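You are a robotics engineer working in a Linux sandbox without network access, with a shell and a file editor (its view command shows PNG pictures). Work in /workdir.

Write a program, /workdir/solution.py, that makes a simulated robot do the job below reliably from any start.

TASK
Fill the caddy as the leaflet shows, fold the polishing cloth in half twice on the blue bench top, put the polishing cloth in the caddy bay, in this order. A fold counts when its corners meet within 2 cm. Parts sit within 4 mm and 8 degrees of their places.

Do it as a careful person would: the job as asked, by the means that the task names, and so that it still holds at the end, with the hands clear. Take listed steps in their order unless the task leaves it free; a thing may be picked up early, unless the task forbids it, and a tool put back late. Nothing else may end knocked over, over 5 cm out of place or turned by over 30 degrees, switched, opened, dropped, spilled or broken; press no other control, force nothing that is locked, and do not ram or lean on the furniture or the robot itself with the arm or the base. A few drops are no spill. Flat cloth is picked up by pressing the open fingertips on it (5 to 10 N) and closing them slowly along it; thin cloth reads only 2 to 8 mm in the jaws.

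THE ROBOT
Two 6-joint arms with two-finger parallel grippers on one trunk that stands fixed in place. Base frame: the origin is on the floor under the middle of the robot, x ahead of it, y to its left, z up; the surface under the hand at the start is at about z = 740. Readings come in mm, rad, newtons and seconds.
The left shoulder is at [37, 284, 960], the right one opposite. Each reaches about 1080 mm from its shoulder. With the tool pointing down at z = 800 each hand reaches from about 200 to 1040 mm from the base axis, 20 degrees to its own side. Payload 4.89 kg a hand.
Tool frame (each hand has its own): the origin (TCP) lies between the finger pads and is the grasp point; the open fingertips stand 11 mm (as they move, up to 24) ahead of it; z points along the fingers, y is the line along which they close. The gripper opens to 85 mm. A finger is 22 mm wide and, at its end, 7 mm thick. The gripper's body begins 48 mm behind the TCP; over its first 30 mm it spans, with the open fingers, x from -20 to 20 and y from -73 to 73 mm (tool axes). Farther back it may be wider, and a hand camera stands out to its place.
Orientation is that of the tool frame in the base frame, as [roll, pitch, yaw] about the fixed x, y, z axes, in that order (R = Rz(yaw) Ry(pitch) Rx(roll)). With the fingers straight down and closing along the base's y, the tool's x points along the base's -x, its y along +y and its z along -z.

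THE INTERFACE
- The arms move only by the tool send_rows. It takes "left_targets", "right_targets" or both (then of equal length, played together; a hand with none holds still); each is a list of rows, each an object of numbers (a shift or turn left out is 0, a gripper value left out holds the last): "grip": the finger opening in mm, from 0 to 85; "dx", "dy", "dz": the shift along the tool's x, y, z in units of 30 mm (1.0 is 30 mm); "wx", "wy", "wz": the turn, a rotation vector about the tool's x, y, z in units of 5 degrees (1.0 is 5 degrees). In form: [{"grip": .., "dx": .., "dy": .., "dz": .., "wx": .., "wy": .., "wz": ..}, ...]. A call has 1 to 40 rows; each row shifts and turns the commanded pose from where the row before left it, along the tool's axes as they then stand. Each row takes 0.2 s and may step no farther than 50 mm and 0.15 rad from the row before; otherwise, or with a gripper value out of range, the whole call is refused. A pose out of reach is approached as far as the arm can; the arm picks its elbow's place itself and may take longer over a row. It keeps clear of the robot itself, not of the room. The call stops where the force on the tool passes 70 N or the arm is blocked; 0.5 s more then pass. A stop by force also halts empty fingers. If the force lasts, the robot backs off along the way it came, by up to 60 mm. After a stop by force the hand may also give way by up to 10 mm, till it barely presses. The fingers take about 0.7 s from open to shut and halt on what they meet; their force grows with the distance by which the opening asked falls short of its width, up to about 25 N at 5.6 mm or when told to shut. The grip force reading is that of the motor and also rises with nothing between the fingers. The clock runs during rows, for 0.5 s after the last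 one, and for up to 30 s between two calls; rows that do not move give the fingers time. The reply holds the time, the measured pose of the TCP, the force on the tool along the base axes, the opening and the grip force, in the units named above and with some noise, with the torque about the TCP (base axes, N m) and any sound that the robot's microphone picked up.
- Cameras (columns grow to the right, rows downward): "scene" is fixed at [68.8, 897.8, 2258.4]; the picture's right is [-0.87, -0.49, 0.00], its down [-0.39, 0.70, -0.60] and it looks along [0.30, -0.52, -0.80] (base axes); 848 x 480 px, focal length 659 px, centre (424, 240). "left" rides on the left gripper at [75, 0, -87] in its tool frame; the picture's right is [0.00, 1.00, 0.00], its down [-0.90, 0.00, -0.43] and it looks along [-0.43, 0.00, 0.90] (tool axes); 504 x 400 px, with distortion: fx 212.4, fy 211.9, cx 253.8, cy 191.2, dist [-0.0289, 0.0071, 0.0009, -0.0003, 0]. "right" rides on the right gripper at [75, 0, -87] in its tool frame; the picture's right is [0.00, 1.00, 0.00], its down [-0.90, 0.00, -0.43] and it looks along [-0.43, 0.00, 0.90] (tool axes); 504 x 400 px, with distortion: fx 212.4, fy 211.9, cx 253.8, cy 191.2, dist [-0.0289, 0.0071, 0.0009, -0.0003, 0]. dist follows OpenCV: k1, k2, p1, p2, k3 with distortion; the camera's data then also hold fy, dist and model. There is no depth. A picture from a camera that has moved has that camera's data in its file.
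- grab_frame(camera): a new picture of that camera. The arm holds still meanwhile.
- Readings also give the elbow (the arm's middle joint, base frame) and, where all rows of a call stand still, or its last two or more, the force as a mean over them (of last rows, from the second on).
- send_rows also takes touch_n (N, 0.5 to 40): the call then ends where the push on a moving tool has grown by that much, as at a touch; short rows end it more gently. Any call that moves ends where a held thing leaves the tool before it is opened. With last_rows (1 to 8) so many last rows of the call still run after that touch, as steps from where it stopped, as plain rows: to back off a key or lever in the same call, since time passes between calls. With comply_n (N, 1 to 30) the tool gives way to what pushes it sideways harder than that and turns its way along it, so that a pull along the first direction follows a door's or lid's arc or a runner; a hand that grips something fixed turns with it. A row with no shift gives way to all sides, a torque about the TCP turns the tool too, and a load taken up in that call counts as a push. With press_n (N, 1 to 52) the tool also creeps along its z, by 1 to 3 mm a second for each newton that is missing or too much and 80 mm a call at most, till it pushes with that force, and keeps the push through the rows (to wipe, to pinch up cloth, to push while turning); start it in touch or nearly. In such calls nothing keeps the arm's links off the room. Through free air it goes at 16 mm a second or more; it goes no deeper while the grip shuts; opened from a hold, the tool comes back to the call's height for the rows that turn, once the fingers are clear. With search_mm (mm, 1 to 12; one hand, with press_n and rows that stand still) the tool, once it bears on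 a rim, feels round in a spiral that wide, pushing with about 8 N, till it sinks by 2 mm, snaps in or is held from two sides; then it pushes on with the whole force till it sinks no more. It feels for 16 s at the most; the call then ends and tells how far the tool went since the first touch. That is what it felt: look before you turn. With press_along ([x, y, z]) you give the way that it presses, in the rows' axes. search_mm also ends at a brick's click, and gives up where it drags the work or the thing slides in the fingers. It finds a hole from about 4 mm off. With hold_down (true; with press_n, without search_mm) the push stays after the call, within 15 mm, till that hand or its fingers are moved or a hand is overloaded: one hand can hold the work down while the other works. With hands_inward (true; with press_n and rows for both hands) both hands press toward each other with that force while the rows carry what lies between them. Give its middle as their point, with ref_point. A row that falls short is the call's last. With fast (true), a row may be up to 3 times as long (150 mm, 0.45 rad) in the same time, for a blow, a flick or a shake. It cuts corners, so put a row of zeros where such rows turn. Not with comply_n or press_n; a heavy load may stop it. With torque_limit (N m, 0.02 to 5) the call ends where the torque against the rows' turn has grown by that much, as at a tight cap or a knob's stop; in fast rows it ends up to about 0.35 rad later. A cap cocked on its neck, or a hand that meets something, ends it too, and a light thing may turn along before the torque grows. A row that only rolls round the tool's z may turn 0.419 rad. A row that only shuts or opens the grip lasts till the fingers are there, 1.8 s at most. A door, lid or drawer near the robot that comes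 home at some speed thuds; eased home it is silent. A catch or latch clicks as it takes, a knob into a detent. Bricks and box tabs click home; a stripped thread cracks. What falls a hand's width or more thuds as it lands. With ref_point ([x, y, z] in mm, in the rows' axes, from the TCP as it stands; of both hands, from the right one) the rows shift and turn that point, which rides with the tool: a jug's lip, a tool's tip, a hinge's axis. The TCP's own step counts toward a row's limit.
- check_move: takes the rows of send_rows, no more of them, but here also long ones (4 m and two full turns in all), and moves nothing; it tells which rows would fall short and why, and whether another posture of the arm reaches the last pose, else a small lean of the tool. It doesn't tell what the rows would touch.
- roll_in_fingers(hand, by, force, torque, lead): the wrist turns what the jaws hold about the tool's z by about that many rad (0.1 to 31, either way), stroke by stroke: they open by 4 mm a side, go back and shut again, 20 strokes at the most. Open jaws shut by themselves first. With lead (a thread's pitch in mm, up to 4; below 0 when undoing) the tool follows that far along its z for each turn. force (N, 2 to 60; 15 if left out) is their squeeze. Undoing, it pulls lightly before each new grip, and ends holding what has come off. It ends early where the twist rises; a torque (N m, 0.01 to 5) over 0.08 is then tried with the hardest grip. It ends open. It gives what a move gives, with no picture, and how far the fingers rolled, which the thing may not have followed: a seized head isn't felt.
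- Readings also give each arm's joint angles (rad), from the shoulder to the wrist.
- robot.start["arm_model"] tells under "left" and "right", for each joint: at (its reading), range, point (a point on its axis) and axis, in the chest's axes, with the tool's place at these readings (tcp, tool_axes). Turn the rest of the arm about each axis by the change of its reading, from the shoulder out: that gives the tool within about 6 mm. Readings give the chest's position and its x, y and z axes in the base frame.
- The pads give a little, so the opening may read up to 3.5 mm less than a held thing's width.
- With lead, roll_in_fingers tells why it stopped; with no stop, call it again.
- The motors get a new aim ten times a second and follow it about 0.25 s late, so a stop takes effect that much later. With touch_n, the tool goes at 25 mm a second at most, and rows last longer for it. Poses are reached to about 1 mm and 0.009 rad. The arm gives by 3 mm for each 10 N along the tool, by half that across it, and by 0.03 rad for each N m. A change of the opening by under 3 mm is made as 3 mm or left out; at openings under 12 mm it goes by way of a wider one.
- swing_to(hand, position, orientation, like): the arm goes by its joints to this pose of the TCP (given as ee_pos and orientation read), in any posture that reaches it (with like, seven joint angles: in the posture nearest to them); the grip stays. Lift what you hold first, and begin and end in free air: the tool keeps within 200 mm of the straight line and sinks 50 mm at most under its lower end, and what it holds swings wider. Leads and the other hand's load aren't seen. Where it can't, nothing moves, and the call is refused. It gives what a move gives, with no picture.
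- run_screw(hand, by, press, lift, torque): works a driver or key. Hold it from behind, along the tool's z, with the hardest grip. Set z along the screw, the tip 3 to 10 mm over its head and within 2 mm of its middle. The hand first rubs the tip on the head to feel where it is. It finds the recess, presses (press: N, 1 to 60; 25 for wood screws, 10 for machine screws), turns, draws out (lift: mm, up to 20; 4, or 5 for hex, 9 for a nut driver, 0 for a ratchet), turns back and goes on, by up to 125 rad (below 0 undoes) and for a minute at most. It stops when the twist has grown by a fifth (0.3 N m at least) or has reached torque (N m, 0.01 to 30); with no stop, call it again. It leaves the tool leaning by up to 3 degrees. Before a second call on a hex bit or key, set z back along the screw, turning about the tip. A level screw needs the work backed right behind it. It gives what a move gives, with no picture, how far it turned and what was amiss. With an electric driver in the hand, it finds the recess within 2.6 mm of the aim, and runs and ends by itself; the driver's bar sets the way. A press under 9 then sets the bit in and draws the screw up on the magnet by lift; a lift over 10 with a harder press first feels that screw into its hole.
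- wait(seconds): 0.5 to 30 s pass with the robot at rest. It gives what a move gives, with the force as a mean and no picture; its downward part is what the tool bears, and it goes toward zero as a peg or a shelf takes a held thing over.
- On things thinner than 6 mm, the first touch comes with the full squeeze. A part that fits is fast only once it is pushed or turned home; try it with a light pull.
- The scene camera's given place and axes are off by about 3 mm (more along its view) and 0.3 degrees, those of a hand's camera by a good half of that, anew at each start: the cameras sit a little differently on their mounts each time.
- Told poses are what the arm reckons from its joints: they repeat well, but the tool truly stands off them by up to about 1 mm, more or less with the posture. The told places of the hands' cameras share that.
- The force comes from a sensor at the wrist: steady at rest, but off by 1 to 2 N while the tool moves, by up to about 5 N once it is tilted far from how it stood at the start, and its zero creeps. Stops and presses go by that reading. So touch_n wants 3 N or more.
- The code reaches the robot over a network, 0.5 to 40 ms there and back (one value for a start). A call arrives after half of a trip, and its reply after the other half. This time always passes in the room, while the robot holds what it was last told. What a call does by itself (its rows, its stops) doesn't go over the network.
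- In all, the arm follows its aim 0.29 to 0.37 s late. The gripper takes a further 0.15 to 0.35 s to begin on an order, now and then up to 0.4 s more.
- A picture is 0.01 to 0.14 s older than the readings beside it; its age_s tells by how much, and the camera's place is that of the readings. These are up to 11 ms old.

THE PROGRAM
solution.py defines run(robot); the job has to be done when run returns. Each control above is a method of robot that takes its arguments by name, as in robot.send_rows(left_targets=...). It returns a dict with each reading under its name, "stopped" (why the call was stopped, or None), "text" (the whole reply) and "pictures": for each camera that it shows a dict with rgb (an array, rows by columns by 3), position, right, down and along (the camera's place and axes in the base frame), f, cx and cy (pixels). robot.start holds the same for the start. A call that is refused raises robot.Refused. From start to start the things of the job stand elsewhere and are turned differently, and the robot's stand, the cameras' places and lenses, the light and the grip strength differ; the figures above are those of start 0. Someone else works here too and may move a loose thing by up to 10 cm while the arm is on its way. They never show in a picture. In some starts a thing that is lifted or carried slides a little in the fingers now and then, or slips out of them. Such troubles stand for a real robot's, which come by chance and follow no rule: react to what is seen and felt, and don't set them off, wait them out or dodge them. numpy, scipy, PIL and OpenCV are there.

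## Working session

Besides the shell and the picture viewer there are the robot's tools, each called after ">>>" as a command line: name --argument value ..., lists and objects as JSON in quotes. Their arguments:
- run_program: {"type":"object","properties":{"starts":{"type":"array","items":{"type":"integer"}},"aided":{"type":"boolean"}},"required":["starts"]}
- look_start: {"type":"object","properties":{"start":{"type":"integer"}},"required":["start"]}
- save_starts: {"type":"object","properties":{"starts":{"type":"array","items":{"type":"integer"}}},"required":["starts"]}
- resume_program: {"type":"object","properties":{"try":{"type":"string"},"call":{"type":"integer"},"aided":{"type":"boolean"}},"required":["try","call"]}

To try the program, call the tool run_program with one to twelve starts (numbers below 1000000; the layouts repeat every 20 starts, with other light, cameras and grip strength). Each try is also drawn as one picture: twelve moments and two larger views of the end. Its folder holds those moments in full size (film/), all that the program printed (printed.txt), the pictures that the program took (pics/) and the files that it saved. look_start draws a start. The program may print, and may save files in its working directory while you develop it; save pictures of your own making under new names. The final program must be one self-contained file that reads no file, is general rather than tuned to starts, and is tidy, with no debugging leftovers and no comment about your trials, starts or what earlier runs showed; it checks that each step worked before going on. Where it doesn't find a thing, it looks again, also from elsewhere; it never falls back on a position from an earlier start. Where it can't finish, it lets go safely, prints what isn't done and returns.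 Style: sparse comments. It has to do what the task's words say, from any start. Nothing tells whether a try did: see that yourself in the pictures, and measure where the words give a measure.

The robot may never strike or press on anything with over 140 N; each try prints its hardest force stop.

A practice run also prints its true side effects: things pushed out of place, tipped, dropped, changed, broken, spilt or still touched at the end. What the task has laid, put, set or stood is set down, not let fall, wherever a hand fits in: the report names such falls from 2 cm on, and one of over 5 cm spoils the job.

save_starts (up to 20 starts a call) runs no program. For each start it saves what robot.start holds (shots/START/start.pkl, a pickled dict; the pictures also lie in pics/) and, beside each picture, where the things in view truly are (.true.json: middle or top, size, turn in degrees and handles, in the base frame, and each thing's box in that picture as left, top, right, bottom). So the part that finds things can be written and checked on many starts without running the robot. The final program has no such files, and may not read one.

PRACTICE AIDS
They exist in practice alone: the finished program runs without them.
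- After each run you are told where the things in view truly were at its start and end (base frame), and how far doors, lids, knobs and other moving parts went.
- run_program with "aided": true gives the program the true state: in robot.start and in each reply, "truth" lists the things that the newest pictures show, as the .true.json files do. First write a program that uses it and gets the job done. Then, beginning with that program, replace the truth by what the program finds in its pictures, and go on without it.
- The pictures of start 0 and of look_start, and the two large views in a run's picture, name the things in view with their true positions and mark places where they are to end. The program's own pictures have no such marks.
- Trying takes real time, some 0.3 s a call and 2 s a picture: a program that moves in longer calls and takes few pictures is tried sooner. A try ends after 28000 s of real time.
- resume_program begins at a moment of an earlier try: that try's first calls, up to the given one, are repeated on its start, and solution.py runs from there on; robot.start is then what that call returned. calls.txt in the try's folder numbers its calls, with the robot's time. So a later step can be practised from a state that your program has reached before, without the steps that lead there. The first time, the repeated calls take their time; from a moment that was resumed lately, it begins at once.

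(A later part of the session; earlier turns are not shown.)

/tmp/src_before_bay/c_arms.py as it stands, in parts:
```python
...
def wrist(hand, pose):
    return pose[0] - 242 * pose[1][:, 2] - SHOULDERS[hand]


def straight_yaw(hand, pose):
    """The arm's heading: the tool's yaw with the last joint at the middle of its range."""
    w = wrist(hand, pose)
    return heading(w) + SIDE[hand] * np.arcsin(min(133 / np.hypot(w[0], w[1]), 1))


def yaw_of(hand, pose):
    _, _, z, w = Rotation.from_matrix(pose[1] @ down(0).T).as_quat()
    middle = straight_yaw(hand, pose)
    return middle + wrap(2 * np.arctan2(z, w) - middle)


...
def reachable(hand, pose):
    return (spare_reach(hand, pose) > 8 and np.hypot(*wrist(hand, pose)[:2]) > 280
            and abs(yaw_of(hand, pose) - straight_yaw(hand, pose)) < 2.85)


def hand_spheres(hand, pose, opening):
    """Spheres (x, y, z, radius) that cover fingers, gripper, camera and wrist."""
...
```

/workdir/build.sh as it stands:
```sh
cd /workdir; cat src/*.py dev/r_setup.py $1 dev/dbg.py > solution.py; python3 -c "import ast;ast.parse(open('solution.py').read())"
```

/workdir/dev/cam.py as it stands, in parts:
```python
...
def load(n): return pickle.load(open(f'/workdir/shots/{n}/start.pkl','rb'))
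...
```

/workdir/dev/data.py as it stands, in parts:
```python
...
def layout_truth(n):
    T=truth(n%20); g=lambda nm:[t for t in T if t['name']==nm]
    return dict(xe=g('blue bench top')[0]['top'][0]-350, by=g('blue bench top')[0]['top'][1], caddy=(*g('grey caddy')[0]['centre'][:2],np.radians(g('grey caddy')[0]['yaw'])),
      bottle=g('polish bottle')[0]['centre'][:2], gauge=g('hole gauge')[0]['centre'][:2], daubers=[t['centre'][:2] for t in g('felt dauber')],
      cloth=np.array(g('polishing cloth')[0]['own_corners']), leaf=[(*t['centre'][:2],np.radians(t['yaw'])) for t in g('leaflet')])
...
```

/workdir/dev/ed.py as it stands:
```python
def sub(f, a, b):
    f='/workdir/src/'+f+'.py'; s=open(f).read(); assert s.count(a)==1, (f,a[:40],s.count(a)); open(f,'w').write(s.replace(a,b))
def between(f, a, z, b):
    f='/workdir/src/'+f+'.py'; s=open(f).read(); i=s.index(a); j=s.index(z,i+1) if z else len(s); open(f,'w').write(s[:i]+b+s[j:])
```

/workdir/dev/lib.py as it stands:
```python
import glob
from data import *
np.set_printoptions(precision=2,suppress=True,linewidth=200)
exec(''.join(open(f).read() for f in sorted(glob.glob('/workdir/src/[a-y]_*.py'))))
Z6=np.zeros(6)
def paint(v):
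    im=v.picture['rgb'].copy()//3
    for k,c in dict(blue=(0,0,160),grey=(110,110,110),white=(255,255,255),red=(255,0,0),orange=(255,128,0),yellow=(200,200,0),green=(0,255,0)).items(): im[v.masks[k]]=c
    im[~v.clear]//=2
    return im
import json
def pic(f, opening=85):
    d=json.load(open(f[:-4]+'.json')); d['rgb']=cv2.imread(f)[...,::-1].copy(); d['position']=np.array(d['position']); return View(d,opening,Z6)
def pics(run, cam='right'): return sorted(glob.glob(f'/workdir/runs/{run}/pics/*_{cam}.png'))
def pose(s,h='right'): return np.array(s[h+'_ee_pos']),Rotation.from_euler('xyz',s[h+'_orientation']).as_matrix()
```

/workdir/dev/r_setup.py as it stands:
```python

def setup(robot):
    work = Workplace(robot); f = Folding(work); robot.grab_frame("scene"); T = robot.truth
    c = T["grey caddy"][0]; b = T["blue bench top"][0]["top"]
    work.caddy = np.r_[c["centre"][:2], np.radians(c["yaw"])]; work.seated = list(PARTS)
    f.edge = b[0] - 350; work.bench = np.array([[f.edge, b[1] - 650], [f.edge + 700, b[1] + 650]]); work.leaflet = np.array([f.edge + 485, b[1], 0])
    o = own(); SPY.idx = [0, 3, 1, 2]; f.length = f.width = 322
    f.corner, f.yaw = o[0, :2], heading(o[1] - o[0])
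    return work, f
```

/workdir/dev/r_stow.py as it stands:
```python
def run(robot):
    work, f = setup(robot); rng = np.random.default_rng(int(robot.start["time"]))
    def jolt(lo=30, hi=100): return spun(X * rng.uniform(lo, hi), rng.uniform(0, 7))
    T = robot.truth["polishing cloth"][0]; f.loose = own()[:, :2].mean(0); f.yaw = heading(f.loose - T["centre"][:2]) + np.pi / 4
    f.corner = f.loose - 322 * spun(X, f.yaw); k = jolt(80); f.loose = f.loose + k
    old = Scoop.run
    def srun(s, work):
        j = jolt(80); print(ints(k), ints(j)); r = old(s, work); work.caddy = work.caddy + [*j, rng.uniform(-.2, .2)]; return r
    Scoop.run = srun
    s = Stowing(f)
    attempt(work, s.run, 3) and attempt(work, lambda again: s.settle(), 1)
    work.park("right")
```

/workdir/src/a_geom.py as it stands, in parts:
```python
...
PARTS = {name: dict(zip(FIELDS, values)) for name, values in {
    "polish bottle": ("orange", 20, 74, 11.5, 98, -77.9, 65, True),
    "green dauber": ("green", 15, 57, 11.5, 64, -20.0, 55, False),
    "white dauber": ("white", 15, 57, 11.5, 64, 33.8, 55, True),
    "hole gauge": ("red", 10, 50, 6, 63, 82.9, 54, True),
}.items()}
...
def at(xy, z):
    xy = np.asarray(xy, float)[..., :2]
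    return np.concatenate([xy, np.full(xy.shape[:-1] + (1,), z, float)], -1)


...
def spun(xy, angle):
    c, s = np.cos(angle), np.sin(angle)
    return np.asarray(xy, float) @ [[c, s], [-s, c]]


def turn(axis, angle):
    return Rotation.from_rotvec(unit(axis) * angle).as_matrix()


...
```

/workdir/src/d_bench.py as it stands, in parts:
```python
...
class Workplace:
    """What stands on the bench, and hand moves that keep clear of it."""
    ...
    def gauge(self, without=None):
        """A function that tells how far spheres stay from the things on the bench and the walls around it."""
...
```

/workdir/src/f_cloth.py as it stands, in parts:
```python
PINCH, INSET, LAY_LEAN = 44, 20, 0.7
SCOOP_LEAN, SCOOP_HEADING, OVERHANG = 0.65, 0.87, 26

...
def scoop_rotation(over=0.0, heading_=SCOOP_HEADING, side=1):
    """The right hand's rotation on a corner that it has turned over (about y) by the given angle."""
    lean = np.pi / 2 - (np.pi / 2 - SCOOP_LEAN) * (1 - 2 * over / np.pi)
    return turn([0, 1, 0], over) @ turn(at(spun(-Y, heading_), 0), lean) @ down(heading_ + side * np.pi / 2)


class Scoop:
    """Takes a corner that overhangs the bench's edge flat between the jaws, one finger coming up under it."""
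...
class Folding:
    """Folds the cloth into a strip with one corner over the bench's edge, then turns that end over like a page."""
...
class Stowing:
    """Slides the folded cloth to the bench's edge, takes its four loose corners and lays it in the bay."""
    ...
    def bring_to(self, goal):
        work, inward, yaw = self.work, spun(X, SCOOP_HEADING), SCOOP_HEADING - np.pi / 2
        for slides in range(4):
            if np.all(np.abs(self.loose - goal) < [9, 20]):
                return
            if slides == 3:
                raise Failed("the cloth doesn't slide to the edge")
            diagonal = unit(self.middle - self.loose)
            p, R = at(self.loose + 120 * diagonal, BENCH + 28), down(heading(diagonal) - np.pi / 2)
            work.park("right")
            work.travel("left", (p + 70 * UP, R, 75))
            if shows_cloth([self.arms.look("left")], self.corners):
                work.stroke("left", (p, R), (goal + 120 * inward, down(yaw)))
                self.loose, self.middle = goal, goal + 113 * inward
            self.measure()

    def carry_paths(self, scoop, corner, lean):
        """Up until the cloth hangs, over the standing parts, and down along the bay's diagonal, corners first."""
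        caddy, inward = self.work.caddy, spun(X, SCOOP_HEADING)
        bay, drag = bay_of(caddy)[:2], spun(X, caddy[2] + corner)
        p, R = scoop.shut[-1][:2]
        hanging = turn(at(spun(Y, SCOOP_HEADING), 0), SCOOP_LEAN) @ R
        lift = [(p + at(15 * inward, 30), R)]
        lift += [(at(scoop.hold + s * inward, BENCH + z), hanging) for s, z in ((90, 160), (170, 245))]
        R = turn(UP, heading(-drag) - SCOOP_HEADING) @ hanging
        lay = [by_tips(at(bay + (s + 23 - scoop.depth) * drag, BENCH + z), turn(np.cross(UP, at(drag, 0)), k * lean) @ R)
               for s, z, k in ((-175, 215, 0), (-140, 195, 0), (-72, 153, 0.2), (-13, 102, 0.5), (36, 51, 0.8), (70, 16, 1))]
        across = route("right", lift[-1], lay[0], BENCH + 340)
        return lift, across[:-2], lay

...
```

View /workdir/v/s.png

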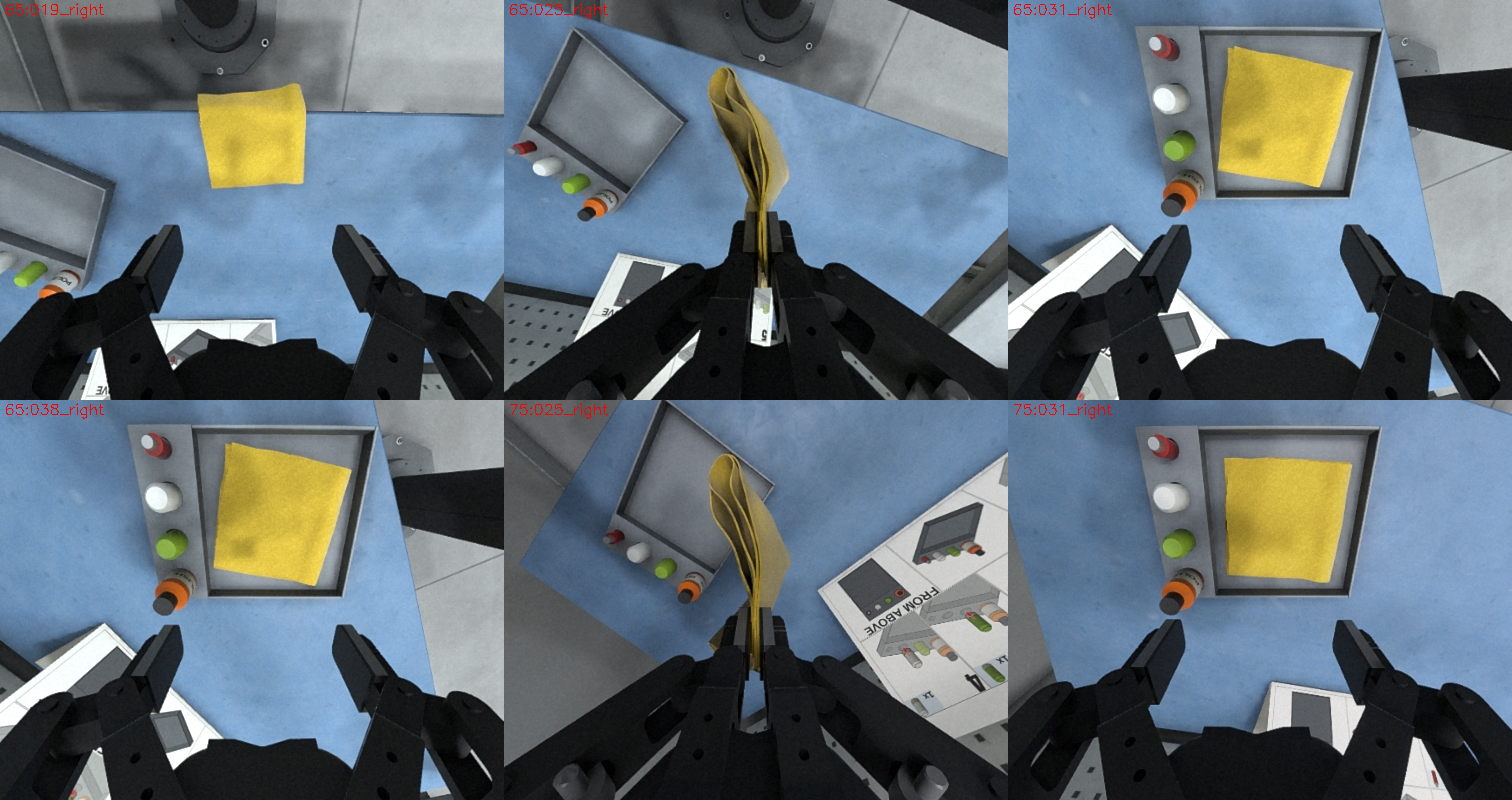

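```bash
cd /workdir && python3 - <<'E'
exec(open('dev/ed.py').read())
sub('f_cloth','SCOOP_LEAN, SCOOP_HEADING, OVERHANG = 0.65, 0.87, 26','SCOOP_LEAN, SCOOP_HEADING, DIAGONAL, OVERHANG = 0.65, 0.87, 0.64, 26')
sub('f_cloth','work, inward, yaw = self.work, spun(X, SCOOP_HEADING), SCOOP_HEADING - np.pi / 2','work, inward, yaw = self.work, spun(X, DIAGONAL), DIAGONAL - np.pi / 2')
sub('f_cloth','''        caddy, inward = self.work.caddy, spun(X, SCOOP_HEADING)''','''        caddy, inward = self.work.caddy, spun(X, DIAGONAL)''')
sub('f_cloth','''        hanging = turn(at(spun(Y, SCOOP_HEADING), 0), SCOOP_LEAN) @ R
''','''        ahead, left = at(spun(np.eye(2), SCOOP_HEADING), 0)
        hanging = turn(ahead, SCOOP_HEADING - DIAGONAL) @ turn(left, SCOOP_LEAN) @ R
''')
E
cd dev; python3 - <<'E'
from lib import *
# the diagonal, unbent into the pads' plane, should hang straight down
R=scoop_rotation(); ahead,left=at(spun(np.eye(2),SCOOP_HEADING),0); d=SCOOP_HEADING-DIAGONAL
diag=R.T@(np.cos(d)*R[:,2]-np.sin(d)*left); print(turn(ahead,d)@turn(left,SCOOP_LEAN)@R@diag)
E
cat t8.py; python3 t8.py | tail -22; cd ..; sh build.sh dev/r_stow.py
```

```text
[-0. -0. -1.]
from lib import *
class FakeRobot:
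    start=load(0)
import lib; lib.DBG=lambda *a: print(*np.round(a[3:],2),end=' ')
for n in range(20):
    T=layout_truth(n); w=Workplace(FakeRobot); w.caddy=np.array(T['caddy']); w.seated=list(PARTS); w.bench=np.array([[T['xe'],T['by']-650],[T['xe']+700,T['by']+650]])
    w.leaflet=np.array([T['xe']+475,T['by'],0]); w.arms.can=lambda p: True
    f=Folding(w); f.edge=T['xe']; c=T['cloth'][:,:2]; nl,nr,fr,fl=c
    ahead,left=(fl+fr-nl-nr)/2,(nl+fl-nr-fr)/2; f.width=f.length=320
    spots = {hand: c.mean(0) + SIDE[hand] * (left / 2 - INSET * unit(left)) for hand in HANDS}
    try:
        yaw=heading(ahead)-np.pi/2; f.plan(spots,yaw); print(n,':',f.corner[1],f.yaw,f.lean,round(lowest(hand_spheres('left',f.strip_paths(spots,yaw)[1]['left'][-1],3)[14:])-740),end=' | '); Stowing(f).plan(); print(end='; ')
    except Failed as e: print(n,e)
0 : 5.0 -0.15 0.3 61 | 0.79 0.5 45.0 -1.0 ; 1 : 30.0 -0.15 0 61 | 0.79 0.5 70.0 1.0 ; 2 : 30.0 -0.15 0 61 | 0.79 0.5 70.0 1.0 ; 3 : 30.0 -0.15 0 61 | 0.79 0.5 70.0 1.0 ; 4 : 30.0 -0.15 0.3 61 | 0.79 0.5 70.0 1.0 ; 5 : 30.0 -0.15 0.3 61 | 0.79 0.5 70.0 -1.0 ; 6 : 30.0 -0.15 0.3 61 | 0.79 0.5 70.0 1.0 ; 7 : 55.0 -0.15 0 61 | 0.79 0.5 95.0 1.0 ; 8 : 30.0 -0.15 0.3 61 | 0.79 0.5 70.0 1.0 ; 9 : 30.0 -0.15 0.3 61 | 0.79 0.5 70.0 1.0 ; 10 : 30.0 -0.15 0.3 61 | 0.79 0.5 70.0 1.0 ; 11 : 30.0 -0.15 0.3 61 | 0.79 0.5 70.0 1.0 ; 12 : 55.0 -0.15 0.3 61 | 2.36 0.2 95.0 1.0 ; 13 : 30.0 -0.15 0.3 61 | 0.79 0.5 70.0 1.0 ; 14 : 55.0 -0.15 0.3 61 | 0.79 0.5 95.0 1.0 ; 15 : 30.0 -0.15 0.3 61 | 0.79 0.5 70.0 -1.0 ; 16 : 30.0 -0.15 0.3 61 | 0.79 0.5 70.0 1.0 ; 17 : 30.0 -0.15 0.3 61 | 0.79 0.5 70.0 1.0 ; 18 : 30.0 -0.15 0.3 61 | 0.79 0.5 70.0 1.0 ; 19 : 105.0 -0.15 0 61 | 0.79 0.5 145.0 -1.0 ; 
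```

>>> resume_program --try "055_start65" --call 246 --aided true

```text
start 65: the program ran to its end; ended at 564 s after 32 calls; force stops 0; side effects: none; picture: runs/058_start65/film.png
truly, at the start (base frame, mm): grey caddy middle [507.0, -255.0, 755.0], turned -118.0 degrees; polish bottle middle [736.0, -309.0, 789.0], turned -70.0 degrees; felt dauber middle [390.0, 270.0, 772.0], turned 126.0 degrees; felt dauber middle [551.0, 357.0, 772.0], turned 50.0 degrees; hole gauge middle [710.0, -169.0, 771.0], turned 57.0 degrees; polishing cloth middle [575.0, 99.0, 741.0], its own corners [[454.0, 288.0, 741.0], [388.0, -23.0, 741.0], [696.0, -85.0, 741.0], [762.0, 220.0, 742.0]], 99% lying open; blue bench top top [670.0, 50.0, 740.0], turned 90.0 degrees; caddy bay top [478.0, -240.0, 744.0], turned 62.0 degrees; leaflet middle [901.0, -16.0, 873.0], turned -89.0 degrees
truly, at the end (base frame, mm): grey caddy middle [507.0, -256.0, 755.0], turned -118.0 degrees; polish bottle middle [631.0, -233.0, 793.0], turned -8.0 degrees; felt dauber middle [604.0, -284.0, 776.0], turned -174.0 degrees; felt dauber middle [580.0, -331.0, 776.0], turned 97.0 degrees; hole gauge middle [556.0, -376.0, 775.0], turned -12.0 degrees; polishing cloth middle [487.0, -242.0, 747.0], its own corners [[518.0, -342.0, 748.0], [517.0, -341.0, 747.0], [519.0, -338.0, 745.0], [515.0, -340.0, 750.0]], 27% lying open; blue bench top top [670.0, 50.0, 740.0], turned 90.0 degrees; caddy bay top [478.0, -240.0, 744.0], turned 62.0 degrees
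[80,10] [-2,97]
[22] scooped4 31 o4.3 jaw [[1,0,-43],[1,1,-43],[0,0,-38],[-2,-2,-35]]
[25] hang [  3.1 -99.2   0. ] 0.67 
[31] bay [-86.5 -73.8] [74.5 86.8] a[0,-3,-1,1] b[-2,-1,-2,2] z[8,10,7,5] S 7 top 759.0
```

```bash
cd /workdir/dev; cat > t12.py <<'E'
from lib import *
import lib
class FakeRobot: start=load(0)
T=layout_truth(12); w=Workplace(FakeRobot); w.caddy=np.array(T['caddy']); w.seated=list(PARTS); f=Folding(w); f.edge=T['xe']; s=Stowing(f)
for D in (0.87,0.64):
  lib.DIAGONAL=D
  for lean in (0.5,0.35,0.2):
    for side in (1,-1):
        sc=Scoop(np.array([f.edge-29,95]),f.edge,side); lift,ac,lay=s.carry_paths(sc,np.pi/4,lean); p,R=lay[-1]
        g=w.gauge('caddy'); g2=w.gauge()
        print(D,lean,side,[round(g(hand_spheres('right',q,o))) for q,o in ((lay[-2],5),(lay[-1],5),(lay[-1],20),((p-50*R[:,2],R),20))],round(g2(hand_spheres('right',lay[-1],20))),[int(reachable('right',q)) for q in lay],np.round([yaw_of('right',q)-straight_yaw('right',q) for q in lay[::5]],2),[round(np.hypot(*wrist('right',q)[:2])) for q in lay[::5]])
E
python3 t12.py
```

```text
0.87 0.5 1 [61, 20, 19, 24] 5 [0, 1, 1, 1, 1, 1] [-0.82 -1.26] [280, 647]
0.87 0.5 -1 [62, 20, 19, 24] 5 [0, 1, 1, 1, 1, 1] [2.32 1.89] [280, 647]
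0.87 0.35 1 [57, 29, 28, 33] 12 [0, 1, 1, 1, 1, 1] [-0.82 -1.24] [280, 611]
0.87 0.35 -1 [66, 29, 28, 33] 12 [0, 1, 1, 1, 1, 1] [2.32 1.9 ] [280, 611]
0.87 0.2 1 [54, 40, 37, 44] 17 [0, 1, 1, 1, 1, 1] [-0.82 -1.21] [280, 573]
0.87 0.2 -1 [71, 40, 37, 44] 17 [0, 1, 1, 1, 1, 1] [2.32 1.93] [280, 573]
0.64 0.5 1 [30, 6, 5, 9] 4 [0, 1, 1, 1, 1, 1] [-1.02 -1.29] [271, 640]
0.64 0.5 -1 [47, 6, 5, 9] 4 [0, 1, 1, 1, 1, 1] [2.12 1.85] [271, 640]
0.64 0.35 1 [26, 17, 17, 19] 10 [0, 1, 1, 1, 1, 1] [-1.02 -1.29] [271, 605]
0.64 0.35 -1 [54, 17, 17, 19] 10 [0, 1, 1, 1, 1, 1] [2.12 1.85] [271, 605]
0.64 0.2 1 [25, 24, 24, 33] 16 [0, 1, 1, 1, 1, 1] [-1.02 -1.3 ] [271, 568]
0.64 0.2 -1 [62, 29, 28, 33] 16 [0, 1, 1, 1, 1, 1] [2.12 1.85] [271, 568]
```

```bash
cd /workdir && wc -l src/* && cat final.sh build.sh && cat src/f_cloth.py
```

```text
  136 src/a_geom.py
  307 src/b_see.py
  144 src/c_arms.py
  174 src/d_bench.py
  177 src/e_parts.py
  338 src/f_cloth.py
   34 src/z_run.py
 1310 total
cd /workdir; cat src/*.py | grep -v 'DBG(' > solution.py; python3 -c "import ast;ast.parse(open('solution.py').read())"; grep -c . solution.py; grep -n 'SPY\|DBG' solution.py
cd /workdir; cat src/*.py dev/r_setup.py $1 dev/dbg.py > solution.py; python3 -c "import ast;ast.parse(open('solution.py').read())"
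PINCH, INSET, LAY_LEAN = 44, 20, 0.7
SCOOP_LEAN, SCOOP_HEADING, DIAGONAL, OVERHANG = 0.65, 0.87, 0.64, 26


def by_tips(point, R):
    return point - tip(0) * R[:, 2], R


def tips_of(pose):
    return (pose[0] + tip(0) * pose[1][:, 2])[:2]


def scoop_rotation(over=0.0, heading_=SCOOP_HEADING, side=1):
    """The right hand's rotation on a corner that it has turned over (about y) by the given angle."""
    lean = np.pi / 2 - (np.pi / 2 - SCOOP_LEAN) * (1 - 2 * over / np.pi)
    return turn([0, 1, 0], over) @ turn(at(spun(-Y, heading_), 0), lean) @ down(heading_ + side * np.pi / 2)


class Scoop:
    """Takes a corner that overhangs the bench's edge flat between the jaws, one finger coming up under it."""

    def __init__(self, corner, edge, side=1):
        inward, R = spun(X, SCOOP_HEADING), scoop_rotation(side=side)
        across = at(np.cos(SCOOP_LEAN) * inward, np.sin(SCOOP_LEAN))
        reach = (edge - 12 - corner[0]) / inward[0]

        def lower_tip(s, z, opening=85):
            p = at(corner + s * inward, BENCH + z) - tip(opening) * R[:, 2] + across * opening / 2
            return p, R, opening if opening > 12 else 0

        self.approach = [(lower_tip(-14, 138)[0] + [20, -70, 0], R, 85), lower_tip(-14, 35)]
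        self.under = [lower_tip(-14, -12), lower_tip(min(8, reach), -41), lower_tip(reach, -41)]
        # The jaws shut like shears: the upper fingertip stays level while the lower one rises straight up.
        self.shut = [lower_tip(reach, 7 - 48 * w / 85, w) for w in np.linspace(80, 0, 17)]
        self.hold, self.depth = corner + reach * inward, reach

    def outline(self):
        return [*self.approach, *self.under[1:], self.shut[-1]]

    def run(self, work):
        arms = work.arms
        arms.move("right", *work.way("right", self.approach[0]), self.approach[1], step=30)
        arms.move("right", *self.under, step=10)
        arms.move("right", *self.shut, *[self.shut[-1]] * 5)
        if arms.opening("right") > 1.2:
            return True
        work.back_off("right")
        return False


class Folding:
    """Folds the cloth into a strip with one corner over the bench's edge, then turns that end over like a page."""

    def __init__(self, work):
        self.work, self.arms = work, work.arms
        self.length = self.width = self.edge = self.corner = self.yaw = self.lean = self.loose = None

    def clear(self, paths, cloth=(), without=None):
        spheres = [hand_spheres(hand, pose, (*pose, 16)[2]) for hand, path in paths.items() for pose in path]
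        return self.work.gauge(without)(np.vstack([*spheres, *cloth])) > 4

    def measure(self):
        """The open cloth's corners; views from opposite sides cancel the left camera's mounting error."""
        work, found = self.work, []
        middle = np.array(cv2.minAreaRect(np.float32(cloth_outline(work.views, work.bench.mean(0), 650, cell=4)))[0])
        work.park("right")
        for yaw in (1, -1):
            yaws = straight_yaw("left", (at(middle, BENCH), down(0))) + yaw * np.array([np.pi / 2])
            outline = cloth_outline([work.look_at("left", at(middle, BENCH), 470, yaws, 55)], middle, 330)
            found.append(corners_of(outline))
            if abs(area(outline) / area(found[-1]) - 1) > 0.08:
                raise Failed("the cloth doesn't lie flat")
        if np.abs(found[0] - found[1]).max() > 16:
            raise Failed("the cloth has moved")
        DBG("cloth", self, None, found)
        return np.mean(found, axis=0)

    def strip_paths(self, spots, yaw):
        """From the pinches on the fold line: lift, turn a quarter and draw the two leaves out sideways."""
        a, b = spun(X, self.yaw), spun(Y, self.yaw)
        middle, swing = np.mean(list(spots.values()), axis=0), self.yaw - yaw
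        goal = self.corner + self.length / 2 * a + (self.width / 2 - 212) * b
        carry, lay = {}, {}
        for hand, lean in zip(HANDS, (LAY_LEAN, self.lean)):
            carry[hand] = [(at(middle + k * (goal - middle) + spun(spots[hand] - middle, k * swing), BENCH + 185),
                            down(yaw + k * swing)) for k in np.linspace(0, 1, 10)]
            lay[hand] = [by_tips(at(carry[hand][-1][0][:2] + s * b, BENCH + z), turn(at(-a, 0), k * lean) @ down(self.yaw))
                         for s, z, k in ((0, 142, 0), (60, 122, 0.2), (130, 67, 0.65), (170, 16, 1), (195, 10, 1),
                                         (203, 14, 1), (235, 15, 0), (210, 117, 0))]
        return carry, {hand: path[:5] for hand, path in lay.items()}, lay["right"][5:]

    def page_paths(self, holds, far, yaw):
        """Both hands take the strip's near end over to its far end; the left holds the fold, the right the corner."""
        a, b = spun(X, yaw), spun(Y, yaw)
        paths = {}
        for hand, hold in holds.items():
            way = (2 * (far - hold) @ a - self.length - 2) * a - 2 * b
            paths[hand] = []
            for t, z in zip(np.arange(1, 9) / 8, (0.3, 0.55, 0.75, 0.95, 0.785, 0.62, 0.36, 0)):
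                over = np.pi * np.interp(t, [0, 0.25, 0.75, 1], [0, 0.4, 0.6, 1])
                R = scoop_rotation(over, SCOOP_HEADING - yaw)
                if hand == "left":
                    R = turn([-1, 0, 0], np.interp(t, [0, 0.3, 0.7, 1], [LAY_LEAN, 1, 1, 0.6])) @ down(0.96 * over)
                point = at(hold + t * way, BENCH + 9 + 3 * t + z * np.linalg.norm(way) / 2)
                paths[hand].append(by_tips(point, turn(UP, yaw) @ R))
        return paths

    def plan(self, spots, yaw):
        """Sets where the strip is laid, so that both folds stay in reach and clear of the caddy."""
        edge = self.edge
        options = product(range(5, 200, 25), (-0.15, -0.25, -0.05, -0.35), (0.3, 0))
        for y, self.yaw, self.lean in sorted(options, key=lambda o: abs(o[0] - 35) + 600 * abs(o[1] + 0.16) - 100 * o[2]):
            self.corner = np.array([edge - OVERHANG, y])
            carry, lay, leave = self.strip_paths(spots, yaw)
            scoop = Scoop(self.corner, edge)
            holds = {"left": tips_of(lay["left"][-1]), "right": scoop.hold}
            page = self.page_paths(holds, self.corner + self.length * spun(X, self.yaw), self.yaw)
            between = {"right": [leave[-1], (scoop.approach[0][0], down(1.2)), *scoop.outline()]}
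            between["left"] = [lay["left"][-1]] * len(between["right"])
            paths = {h: carry[h][::3] + lay[h][::3] + between[h] + page[h] for h in HANDS}
            hanging = [[*(left[0] + k * (right[0] - left[0]))[:2], BENCH + 25, 15]
                       for left, right in zip(carry["left"][3:], carry["right"][3:]) for k in np.linspace(0, 1.05, 12)]
            spare = min(spare_reach("right", pose) for pose in carry["right"] + lay["right"] + leave + page["right"])
            if spare > 6 and self.clear(paths, hanging) and self.arms.can(paths):
                return
        raise Failed("no room to fold the cloth")

    def pinch(self, spots, R):
        """Both hands pinch up the cloth; if either misses, they smooth it out again."""
        arms = self.arms

        def pressing(press, openings):
            arms.send({hand: [{"grip": float(w)} for w in openings] for hand in HANDS}, press_n=press)

        arms.go({hand: [(at(spot, BENCH + tip(PINCH) + 9), R)] for hand, spot in spots.items()})
        for hand, spot in spots.items():
            arms.move(hand, (at(spot, BENCH + 5), R), step=3, touch_n=3)
        pressing(6, [PINCH] * 4)
        for _ in range(3):
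            with suppress(Slipped):
                pressing(6, [*np.arange(min(*map(arms.opening, HANDS), PINCH) - 3.4, 1, -3.4), 0, 0, 0])
                break
        with suppress(Slipped):
            pressing(1.5, [0] * 5)
            arms.go({hand: [(at(spot, BENCH + 45), R)] for hand, spot in spots.items()}, step=12)
            DBG("pinch", None, None, [arms.opening(h) for h in HANDS])
            if all(1.2 < arms.opening(hand) < 9 for hand in HANDS):
                return
        with suppress(Slipped):
            arms.go({hand: [(at(spot, BENCH + 27), R)] for hand, spot in spots.items()}, step=12)
        for _ in range(3):
            with suppress(Slipped):
                pressing(5, np.linspace(max(*map(arms.opening, HANDS), 8), PINCH + 6, 10))
                break
        raise Failed("the pinch didn't take the cloth")

    def first_fold(self, again):
        work, arms = self.work, self.arms
        if again:
            work.survey()
        work.park("left")
        near = np.array([work.bench[0][0], 20])
        self.edge = front_edge(work.look_at("right", at(near + 120 * X, BENCH), 280, -YAWS[4:8], 70), near)
        corners = near_left, near_right, far_right, far_left = self.measure()
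        ahead, left = (far_left + far_right - near_left - near_right) / 2, (near_left + far_left - near_right - far_right) / 2
        self.width, self.length = np.linalg.norm(ahead) + 4, np.linalg.norm(left) + 4
        if abs(self.width - self.length) > 40:
            raise Failed("the cloth doesn't lie open")
        spots = {hand: corners.mean(0) + SIDE[hand] * (left / 2 - INSET * unit(left)) for hand in HANDS}
        yaw = heading(ahead) - np.pi / 2
        work.park("left")
        self.plan(spots, yaw)
        arms.go({hand: work.way(hand, (at(spot, BENCH + 70), down(yaw), PINCH)) for hand, spot in spots.items()})
        if not shows_cloth([arms.look(hand) for hand in HANDS], corners):
            raise Failed("the cloth has moved")
        self.pinch(spots, down(yaw))
        carry, lay, leave = self.strip_paths(spots, yaw)
        arms.go(carry, step=18)
        arms.go(lay, step=15)
        arms.release({"right": 16})
        arms.move("right", *leave, step=12)
        DBG("fold1", self, None, self.corner, self.yaw)

    def take_corner(self):
        """Returns the point of the strip that the right hand holds, the strip's far corner and its heading."""
        middle = self.corner + self.length / 2 * spun(X, self.yaw)
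        for _ in range(3):
            self.work.travel("right", (at(middle - 95 * Y, BENCH + 185), down(-np.pi / 2), 85))
            outline = cloth_outline([self.arms.look("right")], middle, 230, BENCH + 3)
            near, far = (corner_of(outline, spun(d, self.yaw)) for d in ([-1, -1], [1, -1]))
            yaw = heading(far - near)
            DBG("strip", self, None, self.edge, near, far - self.length * spun(X, yaw), far)
            if abs(apart(near, far) - self.length) > 30:
                raise Failed("the first fold isn't straight")
            scoop = Scoop(far - self.length * spun(X, yaw), self.edge)
            if scoop.run(self.work):
                DBG("scooped", self, "right", int(scoop.depth))
                return scoop.hold, far, yaw
        raise Failed("the corner isn't in the jaws")

    def second_fold(self):
        arms = self.arms
        hold, far, yaw = self.take_corner()
        paths = self.page_paths({"left": tips_of(arms.pose("left")), "right": hold}, far, yaw)
        arms.go({hand: path[:5] for hand, path in paths.items()}, step=15)
        arms.go({hand: path[5:] for hand, path in paths.items()}, step=12)
        DBG("laid", self, "right", far)
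        arms.release({hand: 16 for hand in HANDS})
        arms.go({hand: [(p - R[:, 2] * k, R) for k in ([60, 60, 9], [66, 66, 110])]
                 for hand, (*_, (p, R)) in paths.items()}, step=12)
        self.loose, self.yaw = far, yaw
        DBG("fold2", self)


class Stowing:
    """Slides the folded cloth to the bench's edge, takes its four loose corners and lays it in the bay."""

    def __init__(self, folding):
        self.folding, self.work, self.arms = folding, folding.work, folding.arms
        self.loose = self.middle = self.corners = self.shape = None

    def measure(self):
        """Finds the folded cloth's corners; those that may droop over the edge, by way of the two others."""
        self.work.park("left")
        for _ in range(3):
            view = self.work.look_at("right", at(self.middle, BENCH), 340, [0, -0.4, 0.4], 70)
            outline = cloth_outline([view], self.middle, 240, BENCH + 5)
            middle, size, _ = cv2.minAreaRect(np.float32(outline))
            if apart(middle, self.middle) < 35 or middle[0] < self.folding.edge:
                break
            self.loose, self.middle = self.loose + middle - self.middle, np.array(middle)
        if np.abs(np.subtract(size, self.folding.length / 2)).max() > 35:
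            raise Failed("the cloth doesn't lie folded in four")
        corners = np.array([corner_of(outline, spun(self.loose - self.middle, k * np.pi / 2)) for k in range(4)])
        frame = np.r_[corners[1], heading(corners[2] - corners[1])]
        if self.shape is None or corners[:, 0].min() > self.folding.edge:
            self.shape = spun(corners - frame[:2], -frame[2])
        self.corners = placed(self.shape, frame)
        self.loose, self.middle = self.corners[0], self.corners.mean(0)
        DBG("stack", self.folding, None, np.array(size), self.loose)

    def bring_to(self, goal):
        work, inward, yaw = self.work, spun(X, DIAGONAL), DIAGONAL - np.pi / 2
        for slides in range(4):
            if np.all(np.abs(self.loose - goal) < [9, 20]):
                return
            if slides == 3:
                raise Failed("the cloth doesn't slide to the edge")
            diagonal = unit(self.middle - self.loose)
            p, R = at(self.loose + 120 * diagonal, BENCH + 28), down(heading(diagonal) - np.pi / 2)
            work.park("right")
            work.travel("left", (p + 70 * UP, R, 75))
            if shows_cloth([self.arms.look("left")], self.corners):
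                work.stroke("left", (p, R), (goal + 120 * inward, down(yaw)))
                self.loose, self.middle = goal, goal + 113 * inward
            self.measure()

    def carry_paths(self, scoop, corner, lean):
        """Up until the cloth hangs, over the standing parts, and down along the bay's diagonal, corners first."""
        caddy, inward = self.work.caddy, spun(X, DIAGONAL)
        bay, drag = bay_of(caddy)[:2], spun(X, caddy[2] + corner)
        p, R = scoop.shut[-1][:2]
        ahead, left = at(spun(np.eye(2), SCOOP_HEADING), 0)
        hanging = turn(ahead, SCOOP_HEADING - DIAGONAL) @ turn(left, SCOOP_LEAN) @ R
        lift = [(p + at(15 * inward, 30), R)]
        lift += [(at(scoop.hold + s * inward, BENCH + z), hanging) for s, z in ((90, 160), (170, 245))]
        R = turn(UP, heading(-drag) - SCOOP_HEADING) @ hanging
        lay = [by_tips(at(bay + (s + 23 - scoop.depth) * drag, BENCH + z), turn(np.cross(UP, at(drag, 0)), k * lean) @ R)
               for s, z, k in ((-175, 215, 0), (-140, 195, 0), (-72, 153, 0.2), (-13, 102, 0.5), (36, 51, 0.8), (70, 16, 1))]
        across = route("right", lift[-1], lay[0], BENCH + 340)
        return lift, across[:-2], lay

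    def plan(self):
        folding = self.folding
        for corner, lean in ((np.pi / 4, 0.5), (np.pi / 4, 0.25), (np.pi / 4, 0), (3 * np.pi / 4, 0.2), (np.pi / 4, -0.3)):
            for y in folding.corner[1] + np.array([40, 90, 10]):
                for side in (1, -1):
                    goal = np.array([folding.edge - OVERHANG - 5, y])
                    scoop = Scoop(goal, folding.edge, side)
                    lift, across, lay = self.carry_paths(scoop, corner, lean)
                    path = [(scoop.approach[0][0], down(0.5)), *scoop.outline(), *lift, *across[1::2]]
                    if (all(reachable("right", pose) for pose in lay) and folding.clear({"right": lay}, without="caddy")
                            and folding.clear({"right": path}) and self.arms.can({"right": path + lay})):
                        DBG("stow plan", None, None, corner, lean, y, side)
                        return goal, side, corner, lean
        raise Failed("the bay is out of reach")

    def settle(self):
        """Checks that all lies in its place, and draws the cloth off a wall that it touches."""
        work = self.work
        for nudges in range(3):
            view = work.follow_caddy()
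            bay = bay_of(work.caddy)
            outline = cloth_outline([view], bay, 220, BENCH + 12)
            DBG("bay", self.folding, None, spun(outline - bay[:2], -bay[2]).min(0), spun(outline - bay[:2], -bay[2]).max(0))
            off = np.array(cv2.minAreaRect(np.float32(outline))[0]) - bay[:2]
            if within(outline, BAY - 10, bay) or not 6 < np.linalg.norm(off) < 80 or nudges == 2:
                break
            options = [(0, [(at(bay[:2] + s * off, BENCH + 28), down(k)) for s in (0.5, -0.5)]) for k in YAWS]
            poses = work.choose("right", options, 75, "caddy")
            if poses:
                work.travel("right", (poses[0][0] + 30 * UP, poses[0][1], 75))
                work.stroke("right", *poses)
        if not within(outline, BAY + 24, bay):
            raise Failed("the cloth doesn't lie within the bay")
        if not all(shows_seated(view, name, work.caddy) for name in PARTS):
            raise Failed("a part isn't seen in its hole")

    def run(self, again):
        work, arms, folding = self.work, self.arms, self.folding
        if not again:
            self.loose, self.middle = folding.loose, folding.loose + spun([-80, 80], folding.yaw)
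        self.measure()
        work.follow_caddy()
        goal, side, corner, lean = self.plan()
        self.bring_to(goal)
        scoop = Scoop(self.loose, folding.edge, side)
        if not scoop.run(work):
            raise Failed("the corners aren't in the jaws")
        DBG("scooped4", folding, "right", int(scoop.depth))
        lift, across, _ = self.carry_paths(scoop, corner, lean)
        arms.move("right", *lift, step=15)
        arms.move("right", *across, step=25)
        if arms.opening("right") < 1.2:
            raise Failed("the cloth has left the jaws")
        view = arms.look("right")
        caddy = find_caddy([view], work.bench, work.caddy)
        DBG("hang", None, None, caddy is not None and (caddy - work.caddy), float(caddy_misfit(view, work.caddy)))
        if caddy is not None and caddy_misfit(view, work.caddy) > caddy_misfit(view, caddy) + 0.1:
            work.caddy = caddy
        lay = self.carry_paths(scoop, corner, lean)[2]
        arms.move("right", lay[0], step=25)
        arms.move("right", *lay[1:], step=12)
        arms.release({"right": 20})
        p, R = lay[-1]
        arms.move("right", (p - 50 * R[:, 2], R), (p - 50 * R[:, 2] + 70 * UP, R), step=15)
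```

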